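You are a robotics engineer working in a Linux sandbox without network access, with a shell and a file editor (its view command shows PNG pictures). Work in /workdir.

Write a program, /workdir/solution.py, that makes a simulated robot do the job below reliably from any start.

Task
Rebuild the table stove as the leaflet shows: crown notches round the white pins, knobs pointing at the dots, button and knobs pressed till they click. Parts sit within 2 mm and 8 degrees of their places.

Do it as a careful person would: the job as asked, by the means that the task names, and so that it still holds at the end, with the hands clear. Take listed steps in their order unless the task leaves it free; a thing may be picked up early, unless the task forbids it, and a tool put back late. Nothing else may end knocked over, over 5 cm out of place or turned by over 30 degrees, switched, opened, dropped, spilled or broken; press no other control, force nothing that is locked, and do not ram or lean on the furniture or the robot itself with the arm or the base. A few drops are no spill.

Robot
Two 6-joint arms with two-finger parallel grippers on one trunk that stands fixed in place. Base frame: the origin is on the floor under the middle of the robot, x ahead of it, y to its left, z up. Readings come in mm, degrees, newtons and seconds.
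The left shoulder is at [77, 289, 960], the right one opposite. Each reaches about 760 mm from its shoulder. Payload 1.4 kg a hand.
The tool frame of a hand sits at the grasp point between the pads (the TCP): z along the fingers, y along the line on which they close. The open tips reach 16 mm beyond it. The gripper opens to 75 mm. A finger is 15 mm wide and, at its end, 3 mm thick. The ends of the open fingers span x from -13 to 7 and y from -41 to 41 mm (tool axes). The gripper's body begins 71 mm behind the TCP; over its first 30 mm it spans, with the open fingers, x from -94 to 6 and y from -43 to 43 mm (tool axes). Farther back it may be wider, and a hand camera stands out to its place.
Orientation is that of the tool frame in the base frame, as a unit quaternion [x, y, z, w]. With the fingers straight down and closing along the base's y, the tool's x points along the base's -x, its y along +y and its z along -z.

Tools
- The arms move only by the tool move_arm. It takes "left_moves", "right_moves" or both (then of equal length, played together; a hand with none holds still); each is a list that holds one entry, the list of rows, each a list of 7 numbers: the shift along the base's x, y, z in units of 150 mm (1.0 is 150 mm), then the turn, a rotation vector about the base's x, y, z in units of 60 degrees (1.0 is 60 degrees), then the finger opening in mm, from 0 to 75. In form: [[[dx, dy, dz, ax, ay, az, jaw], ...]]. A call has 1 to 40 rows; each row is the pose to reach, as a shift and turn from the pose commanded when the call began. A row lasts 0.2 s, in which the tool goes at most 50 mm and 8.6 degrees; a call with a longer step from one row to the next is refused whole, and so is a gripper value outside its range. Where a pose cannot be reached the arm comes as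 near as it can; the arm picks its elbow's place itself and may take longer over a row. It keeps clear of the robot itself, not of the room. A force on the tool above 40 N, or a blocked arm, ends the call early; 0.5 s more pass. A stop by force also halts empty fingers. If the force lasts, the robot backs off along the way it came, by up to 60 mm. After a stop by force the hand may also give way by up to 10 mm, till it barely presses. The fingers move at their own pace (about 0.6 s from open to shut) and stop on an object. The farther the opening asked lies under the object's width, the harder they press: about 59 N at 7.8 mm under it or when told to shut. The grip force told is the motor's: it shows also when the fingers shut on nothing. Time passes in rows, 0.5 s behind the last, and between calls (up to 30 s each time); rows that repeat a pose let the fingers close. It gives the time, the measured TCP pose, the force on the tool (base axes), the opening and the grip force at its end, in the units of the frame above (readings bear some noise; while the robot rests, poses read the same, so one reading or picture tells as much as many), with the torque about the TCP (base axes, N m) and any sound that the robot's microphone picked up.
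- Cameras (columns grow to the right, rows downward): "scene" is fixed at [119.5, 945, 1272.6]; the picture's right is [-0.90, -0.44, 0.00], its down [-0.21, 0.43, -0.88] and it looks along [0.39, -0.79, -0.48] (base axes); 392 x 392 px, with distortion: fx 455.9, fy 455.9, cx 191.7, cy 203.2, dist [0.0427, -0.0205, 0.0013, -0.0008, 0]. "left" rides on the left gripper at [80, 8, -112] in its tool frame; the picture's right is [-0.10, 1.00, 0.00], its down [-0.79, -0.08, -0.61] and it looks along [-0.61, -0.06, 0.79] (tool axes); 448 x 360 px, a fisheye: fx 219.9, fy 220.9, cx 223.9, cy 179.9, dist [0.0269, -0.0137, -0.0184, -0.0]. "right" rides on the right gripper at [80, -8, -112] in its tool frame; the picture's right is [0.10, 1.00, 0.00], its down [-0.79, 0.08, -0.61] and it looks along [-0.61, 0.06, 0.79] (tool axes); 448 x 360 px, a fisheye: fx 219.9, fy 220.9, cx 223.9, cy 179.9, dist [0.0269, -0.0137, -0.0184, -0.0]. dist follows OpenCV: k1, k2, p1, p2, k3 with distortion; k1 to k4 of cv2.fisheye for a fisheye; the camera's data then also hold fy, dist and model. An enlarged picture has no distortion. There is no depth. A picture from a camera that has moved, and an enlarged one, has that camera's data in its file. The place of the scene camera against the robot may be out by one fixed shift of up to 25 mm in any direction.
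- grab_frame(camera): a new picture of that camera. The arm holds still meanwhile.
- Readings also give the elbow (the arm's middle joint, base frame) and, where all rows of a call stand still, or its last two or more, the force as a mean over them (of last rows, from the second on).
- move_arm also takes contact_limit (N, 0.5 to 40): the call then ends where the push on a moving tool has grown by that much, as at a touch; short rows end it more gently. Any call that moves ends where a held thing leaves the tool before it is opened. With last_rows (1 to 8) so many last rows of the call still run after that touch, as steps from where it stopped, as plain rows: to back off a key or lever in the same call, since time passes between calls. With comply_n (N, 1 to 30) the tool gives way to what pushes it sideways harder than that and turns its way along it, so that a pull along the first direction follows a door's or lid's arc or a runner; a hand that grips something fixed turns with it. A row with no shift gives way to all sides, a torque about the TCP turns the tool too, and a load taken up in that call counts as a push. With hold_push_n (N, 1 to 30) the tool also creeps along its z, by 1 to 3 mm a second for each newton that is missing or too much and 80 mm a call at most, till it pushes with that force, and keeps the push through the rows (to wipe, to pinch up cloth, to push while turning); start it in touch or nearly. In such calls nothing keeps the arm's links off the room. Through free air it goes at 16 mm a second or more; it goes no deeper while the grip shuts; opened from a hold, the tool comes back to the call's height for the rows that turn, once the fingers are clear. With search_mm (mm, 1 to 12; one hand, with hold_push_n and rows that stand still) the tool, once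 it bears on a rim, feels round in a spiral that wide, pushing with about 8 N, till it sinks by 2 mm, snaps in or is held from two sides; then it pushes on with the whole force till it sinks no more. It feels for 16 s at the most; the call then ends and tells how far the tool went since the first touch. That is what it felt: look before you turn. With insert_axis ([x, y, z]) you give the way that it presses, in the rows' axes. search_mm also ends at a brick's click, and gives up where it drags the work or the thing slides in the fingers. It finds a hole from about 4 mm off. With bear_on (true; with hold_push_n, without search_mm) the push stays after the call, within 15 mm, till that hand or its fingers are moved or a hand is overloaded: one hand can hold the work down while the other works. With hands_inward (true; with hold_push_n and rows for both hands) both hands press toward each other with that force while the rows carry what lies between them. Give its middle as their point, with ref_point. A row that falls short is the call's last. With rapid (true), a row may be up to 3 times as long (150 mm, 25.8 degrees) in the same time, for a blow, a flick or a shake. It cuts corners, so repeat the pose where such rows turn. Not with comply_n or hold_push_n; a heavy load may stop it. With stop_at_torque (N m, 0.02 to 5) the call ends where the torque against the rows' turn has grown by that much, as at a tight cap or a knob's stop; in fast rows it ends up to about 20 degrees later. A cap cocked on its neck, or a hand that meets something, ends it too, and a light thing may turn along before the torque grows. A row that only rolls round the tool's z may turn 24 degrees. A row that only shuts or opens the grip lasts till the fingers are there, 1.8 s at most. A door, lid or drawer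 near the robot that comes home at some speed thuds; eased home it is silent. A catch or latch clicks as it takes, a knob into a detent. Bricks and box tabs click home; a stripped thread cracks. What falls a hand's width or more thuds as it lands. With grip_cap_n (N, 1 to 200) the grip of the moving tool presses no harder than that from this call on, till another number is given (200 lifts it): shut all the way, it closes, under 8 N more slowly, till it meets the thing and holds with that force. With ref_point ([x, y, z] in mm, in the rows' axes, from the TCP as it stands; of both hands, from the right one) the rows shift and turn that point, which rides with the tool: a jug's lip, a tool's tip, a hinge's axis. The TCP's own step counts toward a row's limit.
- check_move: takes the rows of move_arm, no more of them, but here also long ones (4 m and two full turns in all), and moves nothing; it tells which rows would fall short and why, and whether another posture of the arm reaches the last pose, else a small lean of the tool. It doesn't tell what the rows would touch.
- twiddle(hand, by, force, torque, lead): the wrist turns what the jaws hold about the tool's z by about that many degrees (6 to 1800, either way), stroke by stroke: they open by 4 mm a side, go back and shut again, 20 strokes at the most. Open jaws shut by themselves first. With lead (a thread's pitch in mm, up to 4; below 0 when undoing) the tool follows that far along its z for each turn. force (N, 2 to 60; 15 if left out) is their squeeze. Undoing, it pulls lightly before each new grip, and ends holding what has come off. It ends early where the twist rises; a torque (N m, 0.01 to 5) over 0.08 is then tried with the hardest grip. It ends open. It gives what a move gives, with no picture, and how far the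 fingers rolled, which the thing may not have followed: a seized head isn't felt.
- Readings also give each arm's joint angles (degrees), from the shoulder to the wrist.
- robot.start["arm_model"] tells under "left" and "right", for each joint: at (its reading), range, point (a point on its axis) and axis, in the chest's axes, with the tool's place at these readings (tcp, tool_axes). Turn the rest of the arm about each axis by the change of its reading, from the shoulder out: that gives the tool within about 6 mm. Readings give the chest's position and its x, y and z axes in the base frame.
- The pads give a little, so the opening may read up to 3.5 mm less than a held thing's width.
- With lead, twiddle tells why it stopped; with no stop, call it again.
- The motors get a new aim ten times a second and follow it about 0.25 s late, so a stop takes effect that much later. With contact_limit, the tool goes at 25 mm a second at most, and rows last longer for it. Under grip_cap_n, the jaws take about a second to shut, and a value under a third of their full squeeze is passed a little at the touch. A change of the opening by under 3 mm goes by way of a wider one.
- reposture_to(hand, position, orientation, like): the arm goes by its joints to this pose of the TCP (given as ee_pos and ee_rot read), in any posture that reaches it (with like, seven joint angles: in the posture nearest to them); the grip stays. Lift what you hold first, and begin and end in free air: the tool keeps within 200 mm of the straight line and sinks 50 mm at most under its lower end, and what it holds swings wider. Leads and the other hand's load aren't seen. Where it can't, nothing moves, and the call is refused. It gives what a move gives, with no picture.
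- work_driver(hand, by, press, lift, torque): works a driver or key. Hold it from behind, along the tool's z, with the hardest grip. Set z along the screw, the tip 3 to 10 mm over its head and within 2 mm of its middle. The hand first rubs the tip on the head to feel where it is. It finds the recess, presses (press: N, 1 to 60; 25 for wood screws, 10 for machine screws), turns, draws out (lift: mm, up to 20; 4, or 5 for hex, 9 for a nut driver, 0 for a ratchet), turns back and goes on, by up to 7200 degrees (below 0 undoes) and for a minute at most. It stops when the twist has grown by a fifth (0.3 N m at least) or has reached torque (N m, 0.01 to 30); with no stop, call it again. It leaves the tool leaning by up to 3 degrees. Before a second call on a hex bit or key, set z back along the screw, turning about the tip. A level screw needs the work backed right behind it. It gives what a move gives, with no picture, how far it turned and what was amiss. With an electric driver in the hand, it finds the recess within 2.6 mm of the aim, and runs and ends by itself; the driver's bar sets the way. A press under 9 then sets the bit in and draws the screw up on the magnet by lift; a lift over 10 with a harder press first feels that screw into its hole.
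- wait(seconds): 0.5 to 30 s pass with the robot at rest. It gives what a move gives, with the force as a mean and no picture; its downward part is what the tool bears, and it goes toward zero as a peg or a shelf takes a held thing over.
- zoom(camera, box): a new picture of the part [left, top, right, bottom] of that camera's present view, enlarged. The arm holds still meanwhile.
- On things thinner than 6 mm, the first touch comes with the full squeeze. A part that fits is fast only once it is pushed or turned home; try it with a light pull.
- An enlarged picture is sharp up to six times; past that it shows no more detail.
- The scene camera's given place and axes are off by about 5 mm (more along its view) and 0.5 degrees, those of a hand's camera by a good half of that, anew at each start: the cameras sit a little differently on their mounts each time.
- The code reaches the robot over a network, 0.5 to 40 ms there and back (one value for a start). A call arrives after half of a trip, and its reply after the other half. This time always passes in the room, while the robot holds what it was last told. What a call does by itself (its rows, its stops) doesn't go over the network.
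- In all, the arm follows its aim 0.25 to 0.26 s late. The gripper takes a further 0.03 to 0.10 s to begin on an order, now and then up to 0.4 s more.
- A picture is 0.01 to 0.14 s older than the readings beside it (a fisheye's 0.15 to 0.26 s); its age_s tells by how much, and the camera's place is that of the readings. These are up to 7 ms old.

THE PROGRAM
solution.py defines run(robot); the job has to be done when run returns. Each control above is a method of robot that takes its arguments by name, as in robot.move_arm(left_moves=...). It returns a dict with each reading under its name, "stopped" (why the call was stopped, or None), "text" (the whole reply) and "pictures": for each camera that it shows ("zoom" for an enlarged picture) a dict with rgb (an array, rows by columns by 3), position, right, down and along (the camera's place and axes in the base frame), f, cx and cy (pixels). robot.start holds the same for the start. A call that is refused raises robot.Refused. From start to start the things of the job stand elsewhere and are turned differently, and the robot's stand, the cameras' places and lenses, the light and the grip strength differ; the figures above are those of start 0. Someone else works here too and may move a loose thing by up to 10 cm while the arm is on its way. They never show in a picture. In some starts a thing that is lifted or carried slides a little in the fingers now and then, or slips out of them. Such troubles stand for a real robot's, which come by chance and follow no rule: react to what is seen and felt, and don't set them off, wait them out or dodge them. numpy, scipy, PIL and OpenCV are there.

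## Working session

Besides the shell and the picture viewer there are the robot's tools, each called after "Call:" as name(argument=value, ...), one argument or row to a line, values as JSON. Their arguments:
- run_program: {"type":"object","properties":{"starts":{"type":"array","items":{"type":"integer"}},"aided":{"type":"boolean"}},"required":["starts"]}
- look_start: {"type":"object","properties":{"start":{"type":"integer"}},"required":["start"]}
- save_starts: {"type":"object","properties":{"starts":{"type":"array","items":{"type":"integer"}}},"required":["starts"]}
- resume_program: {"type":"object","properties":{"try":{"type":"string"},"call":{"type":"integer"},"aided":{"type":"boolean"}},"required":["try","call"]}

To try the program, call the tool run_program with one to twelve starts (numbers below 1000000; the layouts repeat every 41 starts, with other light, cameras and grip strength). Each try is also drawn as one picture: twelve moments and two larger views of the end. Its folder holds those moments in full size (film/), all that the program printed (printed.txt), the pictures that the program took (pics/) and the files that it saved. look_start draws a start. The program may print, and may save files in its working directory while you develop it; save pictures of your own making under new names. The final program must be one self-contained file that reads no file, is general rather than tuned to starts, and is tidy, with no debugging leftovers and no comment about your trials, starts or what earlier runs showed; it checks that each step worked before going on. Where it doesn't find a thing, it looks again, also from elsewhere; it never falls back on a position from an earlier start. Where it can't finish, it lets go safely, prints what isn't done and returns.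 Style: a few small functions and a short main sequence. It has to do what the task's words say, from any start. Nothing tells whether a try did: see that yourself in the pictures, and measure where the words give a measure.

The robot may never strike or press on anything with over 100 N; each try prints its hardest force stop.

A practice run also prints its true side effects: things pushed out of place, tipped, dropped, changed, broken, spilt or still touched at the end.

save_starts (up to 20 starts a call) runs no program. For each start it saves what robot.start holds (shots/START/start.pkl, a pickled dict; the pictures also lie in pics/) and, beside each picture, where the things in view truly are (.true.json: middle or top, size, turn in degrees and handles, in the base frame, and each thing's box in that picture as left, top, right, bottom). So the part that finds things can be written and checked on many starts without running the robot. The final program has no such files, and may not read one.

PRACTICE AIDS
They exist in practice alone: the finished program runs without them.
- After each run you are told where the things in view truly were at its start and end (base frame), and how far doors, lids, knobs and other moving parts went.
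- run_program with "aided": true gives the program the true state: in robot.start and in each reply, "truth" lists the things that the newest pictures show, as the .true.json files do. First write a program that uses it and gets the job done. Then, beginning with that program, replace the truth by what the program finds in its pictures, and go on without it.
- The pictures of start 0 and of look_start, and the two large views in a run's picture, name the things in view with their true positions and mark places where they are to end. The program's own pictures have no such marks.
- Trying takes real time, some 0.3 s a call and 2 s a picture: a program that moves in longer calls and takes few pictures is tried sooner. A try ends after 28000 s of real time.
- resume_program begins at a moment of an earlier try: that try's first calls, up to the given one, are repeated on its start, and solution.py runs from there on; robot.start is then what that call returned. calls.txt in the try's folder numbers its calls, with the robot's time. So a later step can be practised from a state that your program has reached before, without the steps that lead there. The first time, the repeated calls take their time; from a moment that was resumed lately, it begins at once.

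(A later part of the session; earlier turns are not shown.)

```bash
cd /workdir && cat src/s8_bench.py
```

```text
# ---------------------------------------------------------------- what stands where

@dataclass(eq=False)
class Seat:
    kind: Kind
    pose: np.ndarray    # in the stove's frame
    depth: float        # how far the part sinks from its first touch


@dataclass(eq=False)
class Part:
    kind: Kind
    pose: np.ndarray
    seat: Seat = None

    @property
    def middle(self):
        return apply(self.pose, self.kind.shape.middle)


def seats_of(stove, large_side):
    """The seats in the leaflet's order; within a step the farthest comes first."""
    burners = large_side * BURNER_Y, -large_side * BURNER_Y
    steps = [[Seat(kind, shift(0, y, height), depth) for kind, y in zip(kinds, burners)]
             for kinds, height, depth in ((CROWNS, 1.85, 12), (RINGS, 23, 4.5), (CAPS, 28.6, 5.5), ([SUPPORT] * 2, 0.2, 5))]
    steps.append([Seat(kind, shift(STEM_X, y, 1), 10) for kind, y in ((BUTTON, 0), (KNOB, BURNER_Y), (KNOB, -BURNER_Y))])
    return [seat for step in steps for seat in sorted(step, key=lambda seat: -(stove @ seat.pose)[0, 3])]


class Bench:
    """All that is known of the table. Only one arm works at a time; the other is parked."""

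    def __init__(self, arms, stove, large_side):
        self.arms, self.stove, self.large_side = arms, stove, large_side
        self.home, self.seats = apply(stove, STOVE_MIDDLE), seats_of(stove, large_side)
        self.boards, self.pegs, self.parts, self.mishaps = [], [], [], []
        self.working, self.lost, self.doubted = None, [], False
        self.lookouts = {arm: lookouts(arm, self.terrain(), 20000) for arm in arms}

    def fitted(self, seats):
        return [part for seat in seats for part in self.parts if part.seat is seat]

    def empty_seats(self):
        return [seat for seat in self.seats if not self.fitted([seat])]

    def fitted_over(self, seat):
        """The parts of later steps on the same burner."""
        return self.fitted(other for other in self.seats[self.seats.index(seat) + 1:] if norm((other.pose - seat.pose)[:2]) < 1)

    def loose(self, kind):
        return [part for part in self.parts if part.kind is kind and not part.seat]

    def in_the_way(self, seat):
        """The loose parts that lie on the stove at a seat, the highest first."""
        parts = [part for part in self.parts if not part.seat and part.middle[2] > STOVE_TOP
                 and norm((part.middle - (self.stove @ seat.pose)[:3, 3])[:2]) < part.kind.shape.radius + seat.kind.shape.radius]
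        return sorted(parts, key=lambda part: -apply(part.pose, part.kind.shape.points)[:, 2].max())

    def forget(self, part):
        self.parts.remove(part)
        self.lost.append(part)

    def missing(self):
        return [kind for kind in KINDS if sum(part.kind is kind for part in self.parts) < kind.count]

    def built(self):
        """Shape and pose, in the stove's frame, of the stove and of all that is fitted to it."""
        return [(STOVE_SHAPES[self.large_side], np.eye(4))] + [(part.kind.shape, part.seat.pose) for part in self.parts if part.seat]

    def ground(self):
        """The heights of the flat tops on which a part can lie."""
        return Terrain(self.boards + [apply(self.stove, STOVE_BOX)]).heights

    def terrain(self, without=None, floor=TABLE):
        things = [(shape, self.stove @ pose) for shape, pose in self.built()]
        things += [(part.kind.shape, part.pose) for part in self.parts if not part.seat and part is not without]
        hulls = [apply(pose, hull) for shape, pose in things for hull in shape.hulls]
        room = surroundings(*self.home[:2], parts=[(*part.pose[:2, 3], part.kind.shape.radius) for part in self.parts if not part.seat])
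        return Terrain(hulls + self.pegs + room + [apply(self.stove, GAS_INLET)], np.maximum(self.ground(), floor))

    def use(self, arm):
        if self.working not in (None, arm):
            park(self.working, self.terrain(floor=830))
        self.working = arm


# ---------------------------------------------------------------- finding the parts

def sight(arm, tools, spots, terrain):
    """For each tool pose, which of the spots its camera shows well: near, steeply, past the fingers and unhidden."""
    cameras = tools @ arm.lens
    x, y, z = np.moveaxis(apply(inv(cameras), spots), -1, 0)
    i, j = np.nonzero((abs(x) < 0.66 * z) & (y < -0.15 * z) & (y > -0.85 * z))
    eyes = cameras[i, :3, 3]
    good = (norm(eyes - spots[j], axis=1) < np.minimum(430, (eyes - spots[j])[:, 2] / 0.7)) & unhidden(spots[j], eyes, terrain)
    shown = np.zeros(x.shape, np.float32)
    shown[i[good], j[good]] = 1
    return shown


def unhidden(spots, eye, terrain):
    return np.all([terrain.depth(spots + part * (eye - spots), 2) < 0 for part in (0, 0.05, 0.1, 0.17, 0.27, 0.4, 0.6)], 0)


def flatten(view, places, terrain):
    """The picture's colours at the cells of the map, and which cells it shows."""
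    pixels = view.project(places).astype(np.float32)
    shown = cv2.remap(view.clear, pixels, None, cv2.INTER_NEAREST) > 0
    shown[shown] = unhidden(places[shown] + [0, 0, 1], view.eye, terrain)
    return cv2.remap(view.colours, pixels, None, cv2.INTER_LINEAR, borderMode=cv2.BORDER_REPLICATE), shown


def cell_offsets(count):
    """The cells round a middle one, in mm, as complex numbers."""
    return 2 * (np.arange(-count, count + 1)[:, None] + 1j * np.arange(-count, count + 1))


def likeness(kinds, colours, shown):
    """For each kind, how much there is round each cell of a circle of edges and of a patch of its colour."""
    dx, dy = (cv2.Sobel(colours, -1, *order) / (8 * np.sqrt(colours + 8)) for order in ((0, 1), (1, 0)))
    edges = np.square(dx + 1j * dy).sum(2) * shown
    edges /= abs(edges) + 0.25
    layers = []
    for kind in kinds:
        radius = 64 if kind is SUPPORT else kind.width / 2
        z = cell_offsets(int(0.6 * radius) + 8)
        ring = np.exp(2j * np.angle(z) - 0.5 * ((abs(z) - radius) / min(1 + 0.08 * radius, 3.5)) ** 2)
        rounds = (cv2.filter2D(edges.real, -1, ring.real) + cv2.filter2D(edges.imag, -1, ring.imag)) / abs(ring).sum()
        inside, around = abs(abs(z) - radius) < 5 if kind is SUPPORT else abs(z) < radius, abs(abs(z) - 1.2 * radius - 10) < 4
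        patch = cv2.filter2D(tint(colours, kind.colour) * shown, -1, inside / inside.sum() - around / around.sum())
        layers.append(rounds * (1 if kind in CROWNS else np.clip(0.3 + 4 * patch, 0.3, 1)) + patch)
    return np.array(layers, np.float32)


def scan(bench, area):
    """Photographs an area of the map from above, with postures that vary from call to call."""
    terrain, places = bench.terrain(), Terrain.places(bench.ground() + 12)
    beside_stove = area & (terrain.widened[16] > places[..., 2] + 30) & (terrain.widened[16] < STOVE_TOP + 1)
    spots = np.vstack([places[::step, ::step][cells[::step, ::step]] for step, cells in ((15, area), (6, beside_stove))])
    spots, views = spots[terrain.depth(spots, 6) < 0], []
    for arm in sorted(bench.arms, key=lambda arm: arm is not bench.working):
        chosen = RANDOM.permutation(len(bench.lookouts[arm][0]))[:4000]
        joints, tools = (array[chosen] for array in bench.lookouts[arm])
        shown = sight(arm, tools, spots, terrain)
        wanted = np.where((spots[:, 1] * arm.foot[1] > 0) | (arm is not bench.working and bool(views)), 1, 0.1)
        while (shown @ wanted).max() >= min(4, 0.1 * len(spots) + 1):
            best = (shown @ wanted * (1 - abs(joints - arm.joints).max(1) / 600)).argmax()
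            bench.use(arm)
            arm.travel(tools[best], bench.terrain(floor=830))
            views.append(arm.look(np.vstack([spots[shown[best] > 0] + corner for corner in block(-30, 30, -30, 30, 0)])))
            left = shown[best] == 0
            spots, shown, wanted = spots[left], shown[:, left], wanted[left]
    return views


def find_boards(bench, views):
    """Puts the two wooden boards, with the pegs of the wider one, on the map."""
    wood, nearness = np.zeros((2,) + Terrain.SIZE, np.float32)
    terrain, places, z = bench.terrain(), Terrain.places(BOARD), cell_offsets(100)
    for view in views:
        colours, shown = flatten(view, places, terrain)
        near = shown * (view.eye[2] - BOARD) / norm(places - view.eye, axis=2) ** 2
        redness = np.clip(25 * (colours[..., 0] - colours[..., 1]) / (colours[..., 0] + colours[..., 1] + 10), -1, 1)
        wood, nearness = np.where(near > nearness, redness, wood), np.maximum(near, nearness)
    for x, y, pegs in ((145, 110, ((76, 19), (-76, 14))), (160, 85, ())):
        matches = []
        for yaw in range(-14, 15):
            turned = z * np.exp(-1j * np.radians(yaw))
            outside = np.maximum(abs(turned.real) - x, abs(turned.imag) - y)
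            match = cv2.filter2D(wood, -1, np.clip(-outside / 2, -1, 1) * (abs(outside) < 24), borderType=cv2.BORDER_CONSTANT)
            matches.append((match.max(), shift(*places.reshape(-1, 3)[match.argmax()]) @ turn("z", yaw)))
        pose = max(matches, key=lambda match: match[0])[1]
        bench.boards.append(apply(pose, block(-x, x, -y, y, 0)))
        bench.pegs += [apply(pose, circle(0, offset, 7.5, radius)) for offset, radius in pegs]
        cv2.fillConvexPoly(wood, Terrain.cells(bench.boards[-1])[:, ::-1].copy(), 0)


def laid(kind, poses):
    """The poses, shifted so that the part's middle is over the origin and its lowest point at no height."""
    x, y, _ = np.moveaxis(apply(poses, kind.shape.middle), -1, 0)
    return shift(-x, -y, -apply(poses, kind.shape.points)[..., 2].min(-1)) @ poses


def attitudes(kind, rest):
    """The ways in which a part may lie at about this lean."""
    tilts = [(0, 1), (8, 6)] if kind is SUPPORT else [(0, 36)] if rest == 90 else [(0, 1), (11, 6), (21, 11), (31, 15)]
    return laid(kind, np.array([turn("z", way) @ turn("y", rest + tilt) @ turn("z", spin - way) for tilt, count in tilts
                                for way in np.arange(count) * 360 / count
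                                for spin in np.arange(0, 90 if kind is SUPPORT else 1, 7.5)]))


def best_fit(view, kind, poses, play):
    """The best fit of a part that lies within play of one of these poses. In doubt it is taken to lie level."""
    def merit(fit):
        return fit.score - 0.1 * (slant(fit.pose) > 4)

    def fitted(pose):
        tilt = 1.5 if slant(pose) < 4 else 6
        return close_in(view, kind.shape, pose, (tilt, tilt, kind.spin_leeway, 6, 6, 4))

    ranked, fits = search(view, kind.shape, poses, play), []
    for pose in [pose for pose in ranked[8:] if slant(pose) < 4][:1] + ranked[:8]:
        fits.append(fitted(pose))
        if merit(fits[-1]) > 0.78:
            break
    best = max(fits, key=merit)
    return max(best, fitted(best.pose), key=merit)


def steadied(view, kind, fit, axis=None):
    """The fit, drawn as far as the picture allows toward an axis that is near its own; by default, a level one."""
    own, middle = fit.pose[:3, 2], apply(fit.pose, kind.shape.middle)
    axis = unit(own * ([1, 1, 0] if abs(own[2]) < 0.7 else [0, 0, 1])) if axis is None else axis
    if own @ axis < cos(9):
        return fit
    expected = from_twist(np.r_[np.degrees(np.cross(own, axis)), middle]) @ shift(*-middle) @ fit.pose
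    return refine(view, kind.shape, fit.pose, (3, 2, 2, 2), (1, 1, kind.spin_leeway, 5, 5, 5), expected)


def facing(view, kind, pose):
    """The cosine of the angle between a part's axis and the way to the camera."""
    return unit(apply(inv(pose), view.eye) - kind.shape.middle)[2]


def headed(view, kind, fit, least):
    """The fit, turned to where the picture shows the part's notch or pointer, if it shows that clearly enough."""
    pose, clarity = spun(view, kind.shape, fit.pose) if kind.turns == 1 and lean(fit.pose) < 120 else (None, -1)
    return refine(view, kind.shape, pose, (4, 3, 2, 2), (1, 1, 5, 5, 5, 5)) if clarity >= least else fit


def right_side_up(view, kind, fit):
    """A cap has the same outline from both sides. Upside down, it shows a dark ring at the foot of its spigot."""
    if kind not in CAPS or abs(facing(view, kind, fit.pose)) < cos(55):
        return fit
    upright, over = sorted((fit.pose, fit.pose @ shift(0, 0, 15.5) @ turn("y", 180)), key=lean)
    rings = np.array([circle(0, 0, z, kind.width / 2 - inset) for inset, z in ((14, 0), (10, 5.45), (4, 5.5))])
    pixels = view.project(apply(over, rings.reshape(-1, 3))).reshape(3, -1, 2).astype(np.float32)
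    inside, foot, outside = cv2.remap(view.tones.mean(2), pixels, None, cv2.INTER_LINEAR) + 3
    shown = view.shows(pixels[1]) & ~kind.shape.hidden(rings[1], apply(inv(over), view.eye))
    darker = (np.minimum(inside, outside) > 1.25 * foot)[shown]
    return replace(fit, pose=over if 2 * darker.sum() > len(darker) else upright)


def hulls_of(kind, pose):
    """Convex pieces of a part, without the open ring of a pan support."""
    return [apply(pose, hull) for hull in kind.shape.hulls[:-1 if kind is SUPPORT else None]]


def colour_share(view, kind, pose):
    """How much of what the picture shows of a part has the part's colour."""
    colours = view.colours[(view.silhouette(hulls_of(kind, pose)) & view.clear) > 0]
    return tint(colours, kind.colour).sum() / (len(colours) + 1)


def belief(view, kind, fit):
    """A fit's score, with a bonus where the picture has the part's colour there."""
    return fit.score + 0.4 * (0.6 if kind is SUPPORT else min(colour_share(view, kind, fit.pose), 0.7))


def hide_by_stove(bench, view, point):
    """Leaves out of a picture what the stove may hide of things that lie below its top."""
    if point[2] < STOVE_TOP - 20:
        view.cover([apply(bench.stove, STOVE_BOX)])


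def identify(bench, view, spot, kinds):
    """The new part, of one of these kinds, that a picture shows near a spot or on what stands there; or None."""
    top, found = min(bench.terrain().widened[6][tuple(Terrain.cells(spot))], spot[2] + 45), []
    hide_by_stove(bench, view, spot)
    for kind, height in product(kinds, [spot[2], top][:1 + (top > spot[2] + 15)]):
        for rest in kind.rests:
            fit = best_fit(view, kind, shift(*spot[:2], height) @ attitudes(kind, rest), 26)
            fit = right_side_up(view, kind, headed(view, kind, steadied(view, kind, fit), 0))
            middle, lowest = apply(fit.pose, kind.shape.middle), apply(fit.pose, kind.shape.points)[:, 2].min()
            new = all(norm(part.middle - middle) > 17 for part in bench.parts if alike(part.kind, kind))
            if new and fit.seen > 0.55 and spot[2] - 16 < lowest < top + 16 and belief(view, kind, fit) > 0.75:
                found.append(((fit.score - 0.4) * fit.count ** 0.5 * (0.8 if rest else 1), Part(kind, fit.pose)))
    return max(found, key=lambda entry: entry[0], default=(0, None))[1]


def alike(one, other):
    return one.colour == other.colour and (one is SUPPORT) == (other is SUPPORT)


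def go_over(bench, spot, avoid=(), aslant=False):
    """Takes a camera to where it has a good view of a spot, if possible not near the eyes to avoid."""
    options, terrain = [], bench.terrain()
    for arm in bench.arms:
        joints, tools = bench.lookouts[arm]
        eyes = (tools @ arm.lens)[:, :3, 3]
        costs = view_costs(arm, tools, spot, 250, aslant) + abs(joints - arm.joints).max(1) / 30 + 3 * (arm is not bench.working)
        costs += 20 * ~unhidden(spot + [0, 0, 25], eyes, terrain) + sum(8 * np.exp(-(norm(eyes - eye, axis=1) / 100) ** 2) for eye in avoid)
        options.append((costs.min(), arm, tools[costs.argmin()]))
    _, arm, tool = min(options, key=lambda option: option[0])
    bench.use(arm)
    arm.travel(tool, bench.terrain(floor=830))
    return arm


def close_up(bench, spot, radius, avoid=()):
    return go_over(bench, spot, avoid).look(np.vstack([circle(*spot + [0, 0, z], radius) for z in (0, 0.5 * radius)]))


def inspect(bench, spot, kind):
    """Takes a close look at a spot on the ground for a missing part like this kind. Whether there is one."""
    view = close_up(bench, spot, 95 if kind is SUPPORT else 52)
    part = identify(bench, view, spot, [other for other in bench.missing() if alike(other, kind)])
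    bench.parts += [part] if part else []
    return bool(part)


def gather(bench, views, area):
    """Inspects the likeliest things in these pictures, till no part is missing or too many looks were in vain."""
    ground, terrain, kinds, in_vain = bench.ground(), bench.terrain(), bench.missing(), 0
    places, merits = Terrain.places(ground), np.zeros((len(kinds),) + Terrain.SIZE, np.float32)
    for view in views:
        merits = np.maximum(merits, likeness(kinds, *flatten(view, places + [0, 0, 14], terrain)))
    merits *= area * np.where(terrain.heights > ground + 1, 0.6, 1)
    while merits.max() > 0.33 and in_vain < 7:
        k, i, j = np.unravel_index(merits.argmax(), merits.shape)
        in_vain += not inspect(bench, places[i, j], kinds[k])
        merits[[alike(kind, kinds[k]) for kind in kinds]] *= norm(places[..., :2] - places[i, j, :2], axis=2) > 20
        merits[[kind not in bench.missing() for kind in kinds]] = 0
        merits[[kind is not SUPPORT for kind in kinds]] *= np.where(bench.terrain().widened[6] > terrain.widened[6], 0.3, 1)


def table_area(bench, middle=None):
    """The cells in which a part may lie: on the table and within reach, and near the middle if one is given."""
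    places = Terrain.places(0)
    x, y, _ = np.moveaxis(places, -1, 0)
    area = (x > bench.home[0] - 260) & (y < 730) & (np.hypot(x - 60, abs(y) - 300) < 750)
    return area if middle is None else area & (np.hypot(x - middle[0], y - middle[1]) < 150)


def survey(bench):
    area = table_area(bench) & (bench.ground() < STOVE_TOP)
    views = scan(bench, area)
    find_boards(bench, views)
    gather(bench, views, area)
    if bench.missing():
        gather(bench, scan(bench, area), area)


def look_all_over(bench, kind):
    for area in [table_area(bench)] * 2:
        if kind in bench.missing():
            gather(bench, scan(bench, area), area)


def look_for_lost(bench):
    """Searches for each lost part where it was last, and then round there."""
    while bench.lost:
        part = bench.lost.pop()
        spot = np.r_[part.middle[:2], bench.ground()[tuple(Terrain.cells(part.middle))]]
        if part.kind in bench.missing():
            inspect(bench, spot, part.kind)
        if part.kind in bench.missing():
            gather(bench, scan(bench, table_area(bench, spot)), table_area(bench, spot))
```

```bash
cd /workdir && cat src/s9a_plan.py
```

```text
# ---------------------------------------------------------------- choosing grips and stops

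AZIMUTHS, TILTS = np.arange(5, 360, 10), np.arange(-180, 180, 5)
NEVER = 1000.0


@dataclass
class Leg:
    """One move of a part: to its "seat", to a "stop" where it can be gripped better, or to "turn" it over there."""
    cost: float
    way: str = None
    arm: Arm = None
    part: Part = None
    grip: np.ndarray = None     # the tool's pose in the part's frame
    goal: np.ndarray = None
    stove: np.ndarray = None    # the stove's pose as this arm has last seen it
    held: np.ndarray = None     # the part's pose in the tool frame, from the grip till the fingers open


def grips(kind):
    """Tool poses in a part's frame, by azimuth, variant and tilt.

    A pan support is held deep between the pads, at its near or its far corner. Any other part is held across its middle
    or, for more reach, with the very fingertips and a little more tilt.
    """
    variants = [(60.5, 0), (-60.5, 0)] if kind is SUPPORT else [(0, 0), (-5, 0), (-5, 2), (-5, 3.5)]
    offsets, extra = np.array(variants, float).T[..., None] * (1 if kind is SUPPORT else np.sign(TILTS))
    waists = np.where(abs(TILTS) > 90, min(kind.waist, kind.shape.height - 7), kind.waist) + abs(extra)
    return turn("z", AZIMUTHS[:, None, None]) @ shift(offsets, 0, waists) @ turn("y", 180 - TILTS - extra) @ inv(shift(*kind.pinch))


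def opening(kind):
    return kind.width + (16 if kind is SUPPORT else 10)


def hover(kind):
    return 80 if kind is SUPPORT else 55


def obliqueness(tools):
    """How far from the vertical the camera looks at the fingertips."""
    return lean(tools @ turn("y", 148))


def clearance_costs(bench, tools, gaps, terrain):
    """What poses of the hand cost: for coming near things, for leaning, for a blocked view, and for mishaps there."""
    tips = apply(tools, np.vstack([hand_points(gap)[:14] for gap in gaps]))
    rest = apply(tools, hand_points(max(gaps))[14:])
    costs = np.square(2 * np.clip(terrain.depth(tips, 2).max(-1) + 1.5, 0, None)) + 0.4 * np.clip(terrain.depth(tips, 6).max(-1), 0, 30)
    costs += np.square(np.clip(terrain.depth(rest, 6).max(-1) + 6, 0, None)) + 0.1 * np.clip(terrain.depth(rest, 16).max(-1) + 15, 0, 30)
    costs += np.square((180 - lean(tools)) / 35) + 2 * (obliqueness(tools) / 75) ** 4
    costs += 8 * ~unhidden(apply(tools, [10, 0, 3]), apply(tools, EYE), terrain)
    for tool in bench.mishaps:
        costs += 5 * np.exp(-np.square((tools - tool)[..., :3, :] / [0.5, 0.5, 0.5, 30]).sum((-1, -2)))
    return np.where(costs < 40, costs, NEVER)


def reach_costs(arm, kind, tools):
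    leeway, room = np.minimum(arm.leeway(tools), arm.leeway(raised(tools, hover(kind)))), arm.room(tools)
    return np.where((leeway > 1.5) & (room > -9), 6 * np.exp(-np.maximum(leeway, 0) / 5) + 15 * np.exp(-room / 8), NEVER)


def grip_costs(bench, kind, pose, terrain, variants=4):
    """What the grips of the first few variants cost on a part at this pose, by arm and by grip."""
    tools = pose @ grips(kind)[:, :variants]
    downward, costs = lean(tools) > 97, np.full((2,) + tools.shape[:3], NEVER, np.float32)
    costs[:, downward] = (clearance_costs(bench, tools[downward], (kind.width, opening(kind)), terrain)
                          + [reach_costs(arm, kind, tools[downward]) for arm in bench.arms])
    return costs


def handicap(kind):
    """What a grip costs by itself."""
    return NEVER * (AZIMUTHS[:, None, None] % 90 != 45) if kind is SUPPORT else np.array([[0], [3], [4], [6]])


def by_spin(costs):
    """Grip costs by arm, by a turn of the part about its axis in steps of 10 degrees, and by grip."""
    return np.stack([np.roll(costs, -steps, 1) for steps in range(36)], 1)


def free_spots(bench, kind, terrain):
    """Some places, well apart, where the ground is flat and clear for a part."""
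    ground, room = bench.ground(), disc(kind.shape.radius + 9)
    flat = cv2.dilate(terrain.heights, room) - cv2.erode(ground, room) < 1
    places = Terrain.places(ground)[::10, ::10][flat[::10, ::10]]
    places = places[(places[:, 0] > bench.boards[0][:, 0].min()) & (places[:, 0] < 620) & (places[:, 1] > -380) & (places[:, 1] < 560)]
    spots = []
    for place in sorted(places, key=lambda place: np.hypot(place[0] - 330, place[1])):
        if all(norm(place - spot) > 38 + 0.12 * abs(place[1]) for spot in spots):
            spots.append(place)
    return spots[:40]


def resting(bench, part):
    """A part's pose with the small error of its height taken out."""
    points = apply(part.pose, part.kind.shape.points)
    sunk = (bench.ground()[tuple(Terrain.cells(points).T)] - points[:, 2]).max()
    return raised(part.pose, sunk) if -8 < sunk < 17 and slant(part.pose) < 3 else part.pose


def stops(bench, kind, terrain):
    """Free spots, each with what the grips cost on a part that stands there."""
    return [(shift(*spot), grip_costs(bench, kind, shift(*spot), terrain, 1 + (kind is SUPPORT)))
            for spot in free_spots(bench, kind, terrain)]


def toppling(kind, rest):
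    """What it costs to let a part go so that it topples to this lean: by the tool's tilt, and by the grip's."""
    off = abs((TILTS[:, None] - TILTS - rest + 180) % 360 - 180) / (30 if 90 in kind.rests and kind not in RINGS else 65)
    return np.where(off <= 1, 8 * off ** 2, NEVER)


def turn_over(bench, part, start, places):
    """The first leg of the cheapest way to get a part upright, by setting it down in other attitudes."""
    kind, hands = part.kind, np.array([costs[:, :, 0] for _, costs in places])     # by spot, arm, azimuth and tilt
    rests = (0,) if kind in RINGS else kind.rests + (-90,) * (90 in kind.rests)
    falls = np.array([toppling(kind, rest) for rest in rests])
    later = np.full((len(rests), len(places), 1, 36, 1), NEVER)
    later[0] = hands.min((1, 2, 3), keepdims=True) / 2
    for _ in range(3):
        puts = hands + later
        onward = (puts.min((1, 3))[..., None] + falls[:, None]).min((0, 2))        # by arm and the grip's tilt
        for r, rest in enumerate(rests[1:], 1):
            picks = hands + np.roll(onward, rest // 5, 1)[:, None]
            later[r] = picks.min((1, 2, 3) if rest == 180 else (1, 3), keepdims=True) + 8
    totals = start + onward[:, None, None]
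    k, *grip = np.unravel_index(totals.argmin(), totals.shape)
    ends = puts[:, :, k] + falls[:, None, None, :, grip[2]]
    r, spot, azimuth, tilt = np.unravel_index(ends.argmin(), ends.shape)
    leaning = TILTS[tilt] - TILTS[grip[2]]
    ahead = kind.width / 2 * (1 - cos(leaning - rests[r])) * np.sign(sin(rests[r] - leaning))
    goal = turn("z", AZIMUTHS[azimuth]) @ shift(ahead, 0, 0) @ laid(kind, turn("y", -leaning) @ turn("z", -AZIMUTHS[grip[0]]))
    return Leg(totals.min() + 10, "turn", bench.arms[k], part, grips(kind)[tuple(grip)], places[spot][0] @ goal)


def plan(bench, part, seat):
    """The first leg of the cheapest way to bring a part to its seat or, if there is none, off the stove."""
    kind, terrain = part.kind, bench.terrain(without=part)
    start = grip_costs(bench, kind, resting(bench, part), terrain) + handicap(kind)
    if lean(part.pose) > 50:
        return turn_over(bench, part, start, stops(bench, kind, terrain))

    def leg(way, goal, costs):
        totals = start[:, None] + costs
        k, steps, *grip = np.unravel_index(totals.argmin(), totals.shape)
        return Leg(totals.min(), way, bench.arms[k], part, grips(kind)[tuple(grip)], goal @ turn("z", 10 * steps))

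    if not seat:
        return cheapest(leg("stop", pose, by_spin(costs)) for pose, costs in stops(bench, kind, terrain) if pose[2, 3] < STOVE_TOP)
    seated = by_spin(grip_costs(bench, kind, bench.stove @ seat.pose, terrain) + 6 * (obliqueness(grips(kind)) / 70) ** 8)
    seated += NEVER * (np.arange(36) * kind.turns % 36 > 0)[:, None, None, None]
    last = seated.min(1, keepdims=True) + handicap(kind)
    legs = [leg("seat", bench.stove @ seat.pose, seated)]
    if legs[0].cost > start.min() + last.min() + 4:
        for pose, costs in stops(bench, kind, terrain):
            costs = by_spin(costs)
            legs.append(leg("stop", pose, costs + 3 + (costs + last).min((0, 2, 3, 4), keepdims=True)))
    return cheapest(legs)


def cheapest(legs):
    return min(legs, key=lambda leg: leg.cost)
```

```bash
cd /workdir && cat src/s9b_act.py; cat dev/dbg0.py
```

```text
# ---------------------------------------------------------------- measuring from close by

def outline(kind, pose, margin):
    """Points round a part, for aiming the camera."""
    return apply(pose, np.vstack([circle(0, 0, z, kind.shape.radius + margin) for z in (-margin / 2, kind.shape.height + margin / 2)]))


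def matched(pose, like, turns=0):
    """The pose, turned about its axis by steps of a full turn / turns, or freely, to lie nearest to another."""
    step = 360 / turns if turns else 1e-6
    return pose @ turn("z", step * np.round(heading(inv(pose) @ like) / step))


def track(view, kind, pose, play, axis=None):
    """Fits a part that should lie within play of a pose, and level unless its axis is given."""
    fit = close_in(view, kind.shape, pose, (4, 4, kind.spin_leeway, 3, 3, 3))
    if fit.score < 0.72:
        tilts = from_twist(np.array([(a, b, 0, 0, 0, 0) for a in (0, -9, 9) for b in (0, -9, 9)], float))
        fit = max(fit, best_fit(view, kind, pose @ tilts, play), key=lambda fit: fit.score)
    fit.pose = matched(fit.pose, pose, kind.turns * (kind.turns > 1))
    fit = steadied(view, kind, fit, axis)
    fit = right_side_up(view, kind, fit) if axis is None else fit
    return headed(view, kind, fit, 0.2) if facing(view, kind, fit.pose) > cos(55) else fit


def measure_loose(bench, arm, part, least):
    """Measures a part that lies before the hand. least: the belief it takes."""
    view = arm.look(outline(part.kind, part.pose, 14))
    hide_by_stove(bench, view, part.middle)
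    for other in bench.parts:
        if not other.seat and norm(other.pose[:3, 3] - view.eye) < norm(part.pose[:3, 3] - view.eye) - 20:
            view.cover(hulls_of(other.kind, other.pose))
    fit = track(view, part.kind, part.pose, 14)
    if belief(view, part.kind, fit) < least:
        raise Mishap(f"the {part.kind.name} is not where it lay")
    part.pose = fit.pose


def holds(arm, kind):
    return arm.jaw == 0 and max(0.5 * kind.shape.height * (kind is not SUPPORT), 1.2) < arm.gap < kind.width + 12


def swung(leg, degrees):
    """A held part's poses in the tool frame, should it swing between the pads by these angles."""
    pinch = shift(*leg.part.kind.pinch)
    return pinch @ turn("y", degrees) @ inv(pinch) @ leg.held


def measure_held(leg):
    """Measures how a part lies in the fingers."""
    arm, kind = leg.arm, leg.part.kind
    if not holds(arm, kind):
        raise Dropped
    view = arm.look(outline(kind, arm.tool @ leg.held, 6))
    pose = arm.tool @ leg.held
    fit = track(view, kind, pose, 6, pose[:3, 2])
    if fit.score < 0.5:
        likeliest = best_fit(view, kind, arm.tool @ swung(leg, np.arange(-60, 61, 10)), 10).pose
        fit = max(fit, track(view, kind, likeliest, 3, pose[:3, 2]), key=lambda fit: fit.score)
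    if fit.score < 0.3:
        raise Mishap(f"the {kind.name} can't be made out in the fingers")
    leg.held = inv(arm.tool) @ fit.pose


def seat_seen(bench, leg, seat, pose):
    """Measures the stove round a seat, the part being at this pose. Returns where the part has to go."""
    view = leg.arm.look(apply(bench.stove @ seat.pose, circle(0, 0, 0, 110)))
    view.cover(hulls_of(seat.kind, pose))
    shape, fits = Assembly(bench.built(), seat.pose[:3, 3], 220), []
    for play in (0, 3, 6, 12) if leg.stove is not None else (3, 0, 6, 12):
        guess = bench.stove if leg.stove is None else leg.stove
        guess = search(view, shape, guess[None], play)[0] if play else guess
        fits.append(close_in(view, shape, guess, (0.7, 0.7, 1, 4, 4, 3), bench.stove))
        if fits[-1].score > 0.6:
            break
    best = max(fits, key=lambda fit: fit.score)
    if best.score < 0.3:
        raise Mishap("the stove is not where it stood")
    leg.stove = best.pose
    return best.pose @ inv(bench.stove) @ leg.goal


def misplacement(bench, leg, seat):
    """How far a part that is not held lies off its seat, as a share of what the pictures' errors allow."""
    kind, view = seat.kind, leg.arm.look(outline(seat.kind, leg.part.pose, 12))
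    fit = track(view, kind, leg.part.pose, 8)
    goal = seat_seen(bench, leg, seat, fit.pose)
    turned = to_twist(inv(goal) @ matched(fit.pose, goal, kind.turns))
    off, ray = apply(fit.pose, kind.shape.middle) - apply(goal, kind.shape.middle), unit(view.eye - goal[:3, 3])
    return np.array([norm(turned[:2]) / 6, abs(turned[2]) / 5.5, norm(np.cross(off, ray)) / 2.4, abs(off @ ray) / 4.5,
                     0.3 / (fit.score + 0.01)])


# ---------------------------------------------------------------- looking the stove over

def find_stove_again(bench):
    """Looks for the stove from above, in case it was pushed."""
    shape, eyes = Assembly(bench.built(), np.zeros(3), 300), []
    for _ in range(2):
        view = close_up(bench, bench.stove[:3, 3], 300, eyes)
        poses = search(view, shape, bench.stove @ turn("z", np.arange(-24, 25, 1.5)), 120)[:3]
        fit = max((close_in(view, shape, pose, (0.7, 0.7, 2, 5, 5, 3)) for pose in [bench.stove, *poses]), key=lambda fit: fit.score)
        if fit.score > 0.4:
            if apart(fit.pose, bench.stove)[0] > 5 or apart(fit.pose, bench.stove)[1] > 1.5:
                bench.stove = shift(*fit.pose[:2, 3], STOVE_TOP) @ turn("z", heading(fit.pose))
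            break
        eyes.append(view.eye)
    for part in bench.fitted(bench.seats):
        part.pose = bench.stove @ part.seat.pose


def shows_under(arm, ring, cap):
    """Whether the brass of a flame ring shows under its cap."""
    view = arm.look(outline(cap.kind, cap.pose, 12))
    pose = track(view, cap.kind, cap.pose, 8).pose
    view.cover(hulls_of(cap.kind, pose))
    return colour_share(view, ring.kind, pose @ inv(cap.seat.pose) @ ring.seat.pose) > 0.15


def still_fitted(bench, part):
    """Whether a part is still on its seat, as seen from one of three sides. What is covered up is taken on trust."""
    over, eyes = [other for other in bench.fitted_over(part.seat) if other.kind is not SUPPORT], []
    if bench.in_the_way(part.seat) or (over and part.kind in CROWNS):
        return True
    for _ in range(3):
        arm = go_over(bench, part.middle, eyes, aslant=True)
        leg = Leg(0, arm=arm, part=part, goal=part.pose)
        if shows_under(arm, part, over[0]) if over else misplacement(bench, leg, part.seat).max() < 1.5:
            return True
        eyes.append(apply(arm.tool, EYE))
    return False


def review(bench):
    """Checks the stove and all that is fitted to it. A part that has come off is fitted anew, and so is all above it."""
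    find_stove_again(bench)
    look_for_lost(bench)
    for part in bench.fitted(bench.seats[::-1]):
        if not still_fitted(bench, part):
            print(f"The {part.kind.name} has come off its seat.")
            for other in bench.fitted_over(part.seat):
                other.seat = None
            bench.forget(part)
            look_for_lost(bench)
    bench.doubted = False


# ---------------------------------------------------------------- picking up and setting down

def backed_off(tool, distance):
    """The tool's pose drawn back, as steeply as the plane between its fingers allows."""
    return shift(*distance * unit(np.array([0, 0, 1]) - tool[2, 1] * tool[:3, 1])) @ tool


def lower(arm, target):
    """Slides gently to the target, till it is there or something holds the hand up. Returns by how much it fell short."""
    for _ in range(4):
        before = arm.tool[2, 3] - target[2, 3]
        touched = arm.slide(target, 4, contact_limit=16)["stopped"]
        short = arm.tool[2, 3] - target[2, 3]
        if apart(arm.tool, target)[0] < 0.9 or short > max(1.5, before - 0.5) or (short > 4.5 and not touched):
            break
    return short


def let_go(leg, distance):
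    """Opens the fingers and draws the hand back."""
    arm, part = leg.arm, leg.part
    if leg.held is not None:
        part.pose, leg.held = arm.tool @ leg.held, None
    arm.set_jaw(max(opening(part.kind), arm.gap + 8 * (arm.jaw == 0)), 2)
    arm.slide(backed_off(arm.tool, distance))


def hidden_by_base(part, tool):
    """How far the tool has to go ahead till the robot's base no longer hides a part from its camera."""
    front, side, top = ROBOT_BASE[0].max(0)
    eye, edge = apply(tool, EYE), part.middle - [min(part.kind.shape.radius, 30) + 6, 0, 0]
    share = (eye[2] - top) / (eye[2] - edge[2])
    x, y, _ = eye + share * (edge - eye)
    return np.clip((front - x) / (1 - share), 0, 70) if 0 < share < 1 and abs(y) < side + 20 else 0


def approach(bench, leg):
    """Brings the open fingers just over a part, measuring it on the way. False if it lies otherwise than planned."""
    arm, part, planned = leg.arm, leg.part, leg.part.pose

    def over(distance):
        return backed_off(part.pose @ leg.grip, distance)

    bench.use(arm)
    arm.jaw, ahead = opening(part.kind), hidden_by_base(part, over(hover(part.kind)))
    if not arm.travel(shift(ahead, 0, ahead) @ over(hover(part.kind)), bench.terrain()):
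        raise Mishap(f"the hand didn't get to the {part.kind.name}")
    measure_loose(bench, arm, part, 0.65)
    distance, turned = apart(part.pose, planned)
    if distance > 9 or turned > 7:
        return False
    if ahead:
        arm.settle(over(hover(part.kind)))
    if lower(arm, over(24)) > 4:
        raise Mishap(f"the hand didn't get down to the {part.kind.name}")
    if part.kind is not SUPPORT and not hidden_by_base(part, arm.tool):
        measure_loose(bench, arm, part, 0.55)
    lower(arm, over(21))
    return apart(part.pose, planned)[1] < 15


def pick(leg):
    """Grips and lifts the part under the fingers."""
    arm, part, kind = leg.arm, leg.part, leg.part.kind
    if lower(arm, part.pose @ leg.grip) < min(5, 0.75 * (kind.shape.height - kind.waist)):
        arm.set_jaw(0)
    if not holds(arm, kind):
        raise Mishap(f"the fingers missed the {kind.name}")
    leg.held = inv(arm.tool) @ part.pose
    arm.slide(raised(arm.tool, hover(kind)))
    if not holds(arm, kind):
        raise Dropped


def carry(bench, leg, height):
    """Takes a held part to some height over its goal, and measures it there."""
    load = apply(swung(leg, [-12, 0, 12]), leg.part.kind.shape.points[::7])
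    arrived = leg.arm.travel(raised(leg.goal, height) @ inv(leg.held), bench.terrain(without=leg.part), load)
    measure_held(leg)
    if not arrived:
        raise Mishap(f"the hand didn't get there with the {leg.part.kind.name}")


def set_down(leg):
    """Lowers a held part till it bears on the ground at its goal."""
    leg.arm.settle(raised(leg.goal, 8) @ inv(leg.held))
    leg.arm.slide(raised(leg.goal, -4) @ inv(leg.held), 3)


def put_back(bench, leg, origin):
    """Takes a part that is still held to where it came from."""
    leg.goal = origin
    leg.arm.slide(raised(leg.arm.tool, 30))
    with suppress(*MISHAPS):
        carry(bench, leg, 45)
    if holds(leg.arm, leg.part.kind):
        set_down(leg)


# ---------------------------------------------------------------- fitting parts to the stove

def aim(bench, leg, seat):
    """Brings a held part right over its seat; it is set level before it comes near. Returns the tool's pose for the seated part."""
    arm = leg.arm
    for _ in range(5):
        target = seat_seen(bench, leg, seat, arm.tool @ leg.held) @ inv(leg.held)
        distance, turned = apart(arm.tool, raised(target, seat.depth + 4))
        if arm.leeway(target) < -1:
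            raise Mishap(f"the {seat.kind.name} has turned too far in the fingers")
        arm.settle(raised(target, seat.depth + (4 if turned < 5 else hover(seat.kind) - 30)), 8, 0.5)
        if distance < 4 and turned < 2:
            break
        measure_held(leg)
    if turned >= 5:
        raise Mishap(f"the {seat.kind.name} keeps turning in the fingers")
    return target


def insert(arm, target, seat):
    """Lowers a part by 9 mm from the rim of its seat; where it catches, tries all round. Returns at which try it went in."""
    above = arm.aim
    for count, (x, y, _) in enumerate(np.vstack([np.zeros(3), circle(0, 0, 0, 1.7)[::3], circle(0, 0, 0, 3.2)[1::2]]), 1):
        if x or y:
            arm.settle(shift(x, y, seat.depth + 3) @ target, 4, 0.6)
        arm.slide(shift(x, y, seat.depth - 9) @ target, 2.5)
        if arm.tool[2, 3] - target[2, 3] < max(seat.depth - 3.3, 1.8):
            return count
        arm.play(np.array([above] * 2))
    return None


def press(arm, target, seat):
    """Pushes an inserted part home, a knob or the button till it snaps in, and eases off. Whether that worked."""
    flush, snaps = raised(arm.aim, 9 - seat.depth), seat.kind in (KNOB, BUTTON)

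    def home():
        return "snap" in arm.sounds or "click" in arm.sounds if snaps else arm.tool[2, 3] - target[2, 3] < 2.2

    for beyond in (6, 11, 18, 26) if snaps else (4, 9):
        if not home():
            arm.play(raised(flush, np.linspace((arm.aim - flush)[2, 3], -beyond, 5)[[1, 2, 3, 4, 4]]))
    done = home()
    arm.play(raised(flush, np.full(2, -2)))
    return done


def fit_part(bench, leg, seat):
    """Sets a held part into its seat and checks it there."""
    arm, part = leg.arm, leg.part
    for _ in range(2):
        target, arm.sounds = aim(bench, leg, seat), ""
        tries = insert(arm, target, seat)
        bench.doubted |= part.kind in CAPS and tries != 1
        if tries and press(arm, target, seat):
            break
        arm.slide(raised(target, seat.depth + 25))
        measure_held(leg)
    else:
        raise Mishap(f"the {part.kind.name} doesn't go in")
    let_go(leg, hover(part.kind))
    if misplacement(bench, leg, seat).max() > 1:
        raise Mishap(f"the {part.kind.name} doesn't sit right")
    part.seat = seat
    bench.doubted |= not bench.empty_seats()


def move(bench, leg, seat):
    """Carries out a leg. After a mishap the hand is empty, and the part has to be looked for anew."""
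    part, tried = leg.part, [leg.part.pose @ leg.grip]
    try:
        if not approach(bench, leg):
            return
        origin = part.pose
        pick(leg)
        tried.append(leg.goal @ leg.grip)
        carry(bench, leg, hover(part.kind) + (seat.depth - 30 if leg.way == "seat" else -10))
        if leg.way == "seat":
            return fit_part(bench, leg, seat)
        set_down(leg)
        let_go(leg, hover(part.kind))
        if leg.way == "turn":
            bench.forget(part)
    except MISHAPS as mishap:
        bench.mishaps.append(tried[0 if isinstance(mishap, Dropped) else -1])
        bench.doubted |= len(tried) > 1 or part.middle[2] > STOVE_TOP
        with suppress(*MISHAPS):
            if holds(leg.arm, part.kind):
                put_back(bench, leg, origin)
        let_go(leg, 25)
        bench.forget(part)
        raise


def advance(bench, seat):
    """Carries out the next leg toward filling a seat; what lies in the way goes first. False if no part is found for it."""
    look_for_lost(bench)
    look_all_over(bench, seat.kind)
    parts = bench.in_the_way(seat)
    if parts:
        leg = plan(bench, parts[0], seat if len(parts) == 1 and parts[0].kind is seat.kind else None)
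    elif bench.loose(seat.kind):
        leg = cheapest(plan(bench, part, seat) for part in bench.loose(seat.kind))
    else:
        return False
    if leg.cost >= NEVER:
        bench.forget(leg.part)
        raise Mishap(f"no grip was found for the {leg.part.kind.name}")
    move(bench, leg, seat)
    return True


def rebuild(bench):
    """Fills the seats in their order, by as many legs and new tries as it takes, and looks the result over."""
    tries = Counter()
    while (bench.empty_seats() or bench.doubted) and max(tries.values(), default=0) < 24:
        seat = next(iter(bench.empty_seats()), None)
        tries[seat] += 1
        try:
            if bench.doubted:
                review(bench)
            elif not advance(bench, seat):
                break
        except MISHAPS as mishap:
            print("Trying again:", mishap)


def run(robot):
    arms = [Arm(robot, "left"), Arm(robot, "right")]
    try:
        bench = Bench(arms, *study_stove(arms))
        survey(bench)
        rebuild(bench)
        bench.use(None)
        undone = [seat.kind.name for seat in bench.empty_seats()] + ["the last check"] * bench.doubted
        print("Not done: " + ", ".join(undone) if undone else "The stove is rebuilt.")
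    except MISHAPS as mishap:
        print("The stove is not rebuilt:", mishap)


# ---- development hooks
import pickle, time, traceback, os, re
np.set_printoptions(precision=2, suppress=True, linewidth=170)
LOG=[]; MOVES=[]; T0=time.time(); LAST={}; CALLS=[0]; BENCH=[]; VIEW=[]
ALL=open('all.txt','w'); say=print
def P(*a): say('%4d %4.0f'%(CALLS[0],LAST.get('clock',0)),*a,file=ALL,flush=True)
def print(*a):
    P(*a)
    if not str(a[0]).startswith('  '): say(CALLS[0],*a)
def wrap(name,owner=None):
    def deco(f):
        old=getattr(owner,name) if owner else globals()[name]
        new=lambda *a,**k:f(old,*a,**k)
        setattr(owner,name,new) if owner else globals().__setitem__(name,new)
    return deco
class Spy:
    def __init__(s,r): s.r=r; s.start=r.start; s.Refused=r.Refused
    def __getattr__(s,n):
        def f(**k):
            o=getattr(s.r,n)(**k); CALLS[0]+=1; LAST.update(o); return o
        return f
@wrap('look',Arm)
def _(old,self,points):
    v=old(self,points); v.n=len(LOG); v.tool=self.tool
    LOG.append(dict(kind='look',side=self.side,rgb=v.rgb,f=v.focal,c=v.centre,pose=v.pose.copy(),reading=self.reading.copy(),gap=self.gap,flaws=self.flaws.copy(),mount=self.mount,tool=self.tool,tag=traceback.extract_stack()[-3].name,fits=[],call=CALLS[0],white=self.white.copy(),truth=LAST.get('truth'))); VIEW[:]=[v]; return v
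def extra(r): return ' | '.join(l for l in r['text'].split('\n') if l.strip() and not l.startswith(('left_','right_','chest','clock','left joints','right joints')))[:230]
@wrap('play',Arm)
def _(old,self,readings,**o):
    try: r=old(self,readings,**o)
    except Mishap as m: P('  move raised',m,'z %.1f'%self.tool[2,3],'gap',self.gap,extra(LAST)); raise
    d=apart(self.reading,readings[-1]); x=extra(r); MOVES.append(dict(call=CALLS[0],side=self.side,stack=[f.name for f in traceback.extract_stack() if f.name not in ('_','<lambda>')][-4:],cmd=readings[-1],aim=self.aim,reading=self.reading,tool=self.tool,F=self.force,gap=self.gap,stopped=r['stopped']))
    if r['stopped'] or d[0]>12 or 'hold_push_n' in o or re.search('reach|short|sound|click|thud|heard',x): P('  move',self.side[0],{k:v for k,v in o.items() if k!='insert_axis'},np.array(d),'z %.1f'%self.tool[2,3],'F',self.force,x)
    return r
@wrap('find_stove')
def _(old,view,sides=(1,-1)):
    r=old(view,sides)
    if not r: P('no stove in',view.n)
    return r
def note(view,kind,fit): LOG[view.n]['fits'].append((kind.name,fit.pose,fit.score))
@wrap('track')
def _(old,view,kind,pose,play,*k):
    f=old(view,kind,pose,play,*k); LOG[view.n]['prior']=pose; note(view,kind,f); P('  v%d'%view.n,LOG[view.n]['tag'],'%.2f'%f.score,to_twist(inv(pose)@f.pose).round(1)); return f
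@wrap('close_in')
def _(old,view,shape,*a):
    f=old(view,shape,*a)
    if isinstance(shape,Assembly): view.stoves=getattr(view,'stoves',[])+[f]
    return f
@wrap('seat_seen')
def _(old,bench,leg,seat,pose):
    try: return old(bench,leg,seat,pose)
    finally:
        view=VIEW[0]; f=max(view.stoves,key=lambda f:f.score); LOG[view.n]['fits'].append(('stove',f.pose,f.score))
        LOG[view.n].update(part=(seat.kind.name,pose),built=[(p.kind.name,p.seat.pose) for p in bench.parts if p.seat],large=bench.large_side,seat=seat.pose,stove=bench.stove)
        P('  v%d'%view.n,'stove %.2f'%f.score,to_twist(inv(bench.stove@seat.pose)@f.pose@seat.pose).round(1))
@wrap('identify')
def _(old,bench,view,spot,kinds):
    LOG[view.n].update(spot=spot,kinds=[k.name for k in kinds],state=snapshot(bench)); p=old(bench,view,spot,kinds)
    if p: f=refine(view,p.kind.shape,p.pose,(2,),(1,)*6); note(view,p.kind,f)
    P('v%d'%view.n,spot.round(),*((p.kind.name,'%.2f'%f.score,p.pose[:3,3].round(),'tilt %.0f'%lean(p.pose)) if p else ('nothing',))); return p
@wrap('move')
def _(old,bench,leg,seat):
    P('LEG',leg.way,leg.part.kind.name,leg.arm.side,'cost %.1f tilt %.0f off %.0f'%(leg.cost,180-lean(leg.grip),norm(apply(leg.grip,leg.part.kind.pinch)[:2])),leg.part.pose[:3,3].round(),'->',leg.goal[:3,3].round()); old(bench,leg,seat)
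@wrap('pick')
def _(old,leg):
    try: old(leg)
    finally:
        if leg.held is not None: P('  gap %.1f'%leg.arm.gap,'off',to_twist(leg.grip@leg.held).round(1))
@wrap('misplacement')
def _(old,bench,leg,seat):
    m=old(bench,leg,seat); P('  seated?',seat.kind.name,m.round(2)); return m
@wrap('colour_share')
def _(old,view,kind,pose):
    c=old(view,kind,pose)
    if traceback.extract_stack()[-3].name=='shows_under': P('  brass %.2f'%c,'px',((view.silhouette(hulls_of(kind,pose))&view.clear)>0).sum(),'facing %.2f'%facing(view,kind,pose))
    return c
@wrap('review')
def _(old,bench):
    P('REVIEW'); s=bench.stove; old(bench); P('  reviewed',to_twist(inv(s)@bench.stove).round(1))
@wrap('scan')
def _(old,bench,area):
    LOG.append(snapshot(bench)); v=old(bench,area); P('scan',len(v),'views',[k.name for k in bench.missing()][:3]); return v
@wrap('press')
def _(old,arm,target,seat):
    n=CALLS[0]; r=old(arm,target,seat); P('  press',r,'calls',CALLS[0]-n,(arm.tool-target)[:3,3].round(1),'F',arm.force); return r
@wrap('lower')
def _(old,arm,target,*a):
    s=old(arm,target,*a)
    if abs(s)>1.2: P('  lower short %.1f'%s,(arm.tool-target)[:2,3].round(1),'F',arm.force)
    return s
@wrap('insert')
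def _(old,arm,target,seat):
    n=CALLS[0]; r=old(arm,target,seat); P('  insert',r,'calls',CALLS[0]-n,(arm.tool-target)[:3,3].round(1),'F',arm.force); return r
def snapshot(b):
    ar=[dict(white=a.white,flaws=a.flaws,jaw=a.jaw,aim=a.aim,mount=a.mount,fisheye={k:(v if k!='rgb' else np.zeros((360,448,0))) for k,v in a.fisheye.items()}) for a in b.arms]
    return dict(kind='state',call=CALLS[0],arms=ar,stove=b.stove,home=b.home,large=b.large_side,boards=list(b.boards),pegs=list(b.pegs),working=b.arms.index(b.working) if b.working else None,
                parts=[(p.kind.name,p.pose,p.seat.pose if p.seat else None) for p in b.parts])
def restore(robot,st):
    arms=[]
    for side,d in zip(('left','right'),st['arms']):
        a=Arm.__new__(Arm); a.robot,a.side=robot,side; a.foot=np.array([60.,300. if side=='left' else -300.,960.]); a.white=np.ones(3); a.__dict__.update(d); a.sounds=''; arms.append(a)
        if robot: a.note(robot.start)
        else: a.reading=a.aim; a.gap=a.jaw
    b=Bench(arms,st['stove'],st['large']); b.home,b.boards,b.pegs=st['home'],st['boards'],st['pegs']; b.working=None if st['working'] is None else arms[st['working']]
    K={k.name:k for k in KINDS}; seats=b.seats
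    b.parts=[Part(K[n],p,None if s is None else min((t for t in seats if t.kind is K[n]),key=lambda t:norm(t.pose-s))) for n,p,s in st['parts']]
    return b
@wrap('plan')
def _(old,bench,part,seat):
    LOG.append(snapshot(bench)); return old(bench,part,seat)
@wrap('survey')
def _(old,bench):
    P('stove',bench.home.round(1),'%.1f'%heading(bench.stove),bench.large_side,'c',[a.flaws[16:].round() for a in bench.arms]); old(bench)
@wrap('run')
def _(old,robot):
    robot=Spy(robot)
    try:
        old(robot)
    except Exception: print(traceback.format_exc()[-900:])
    finally:
        pickle.dump(LOG,open('log.pkl','wb')); pickle.dump(MOVES,open('moves.pkl','wb')); print('END calls',CALLS[0],'pics',sum(e['kind']=='look' for e in LOG),'real %.0f cpu %.0f'%(time.time()-T0,time.process_time()))
```

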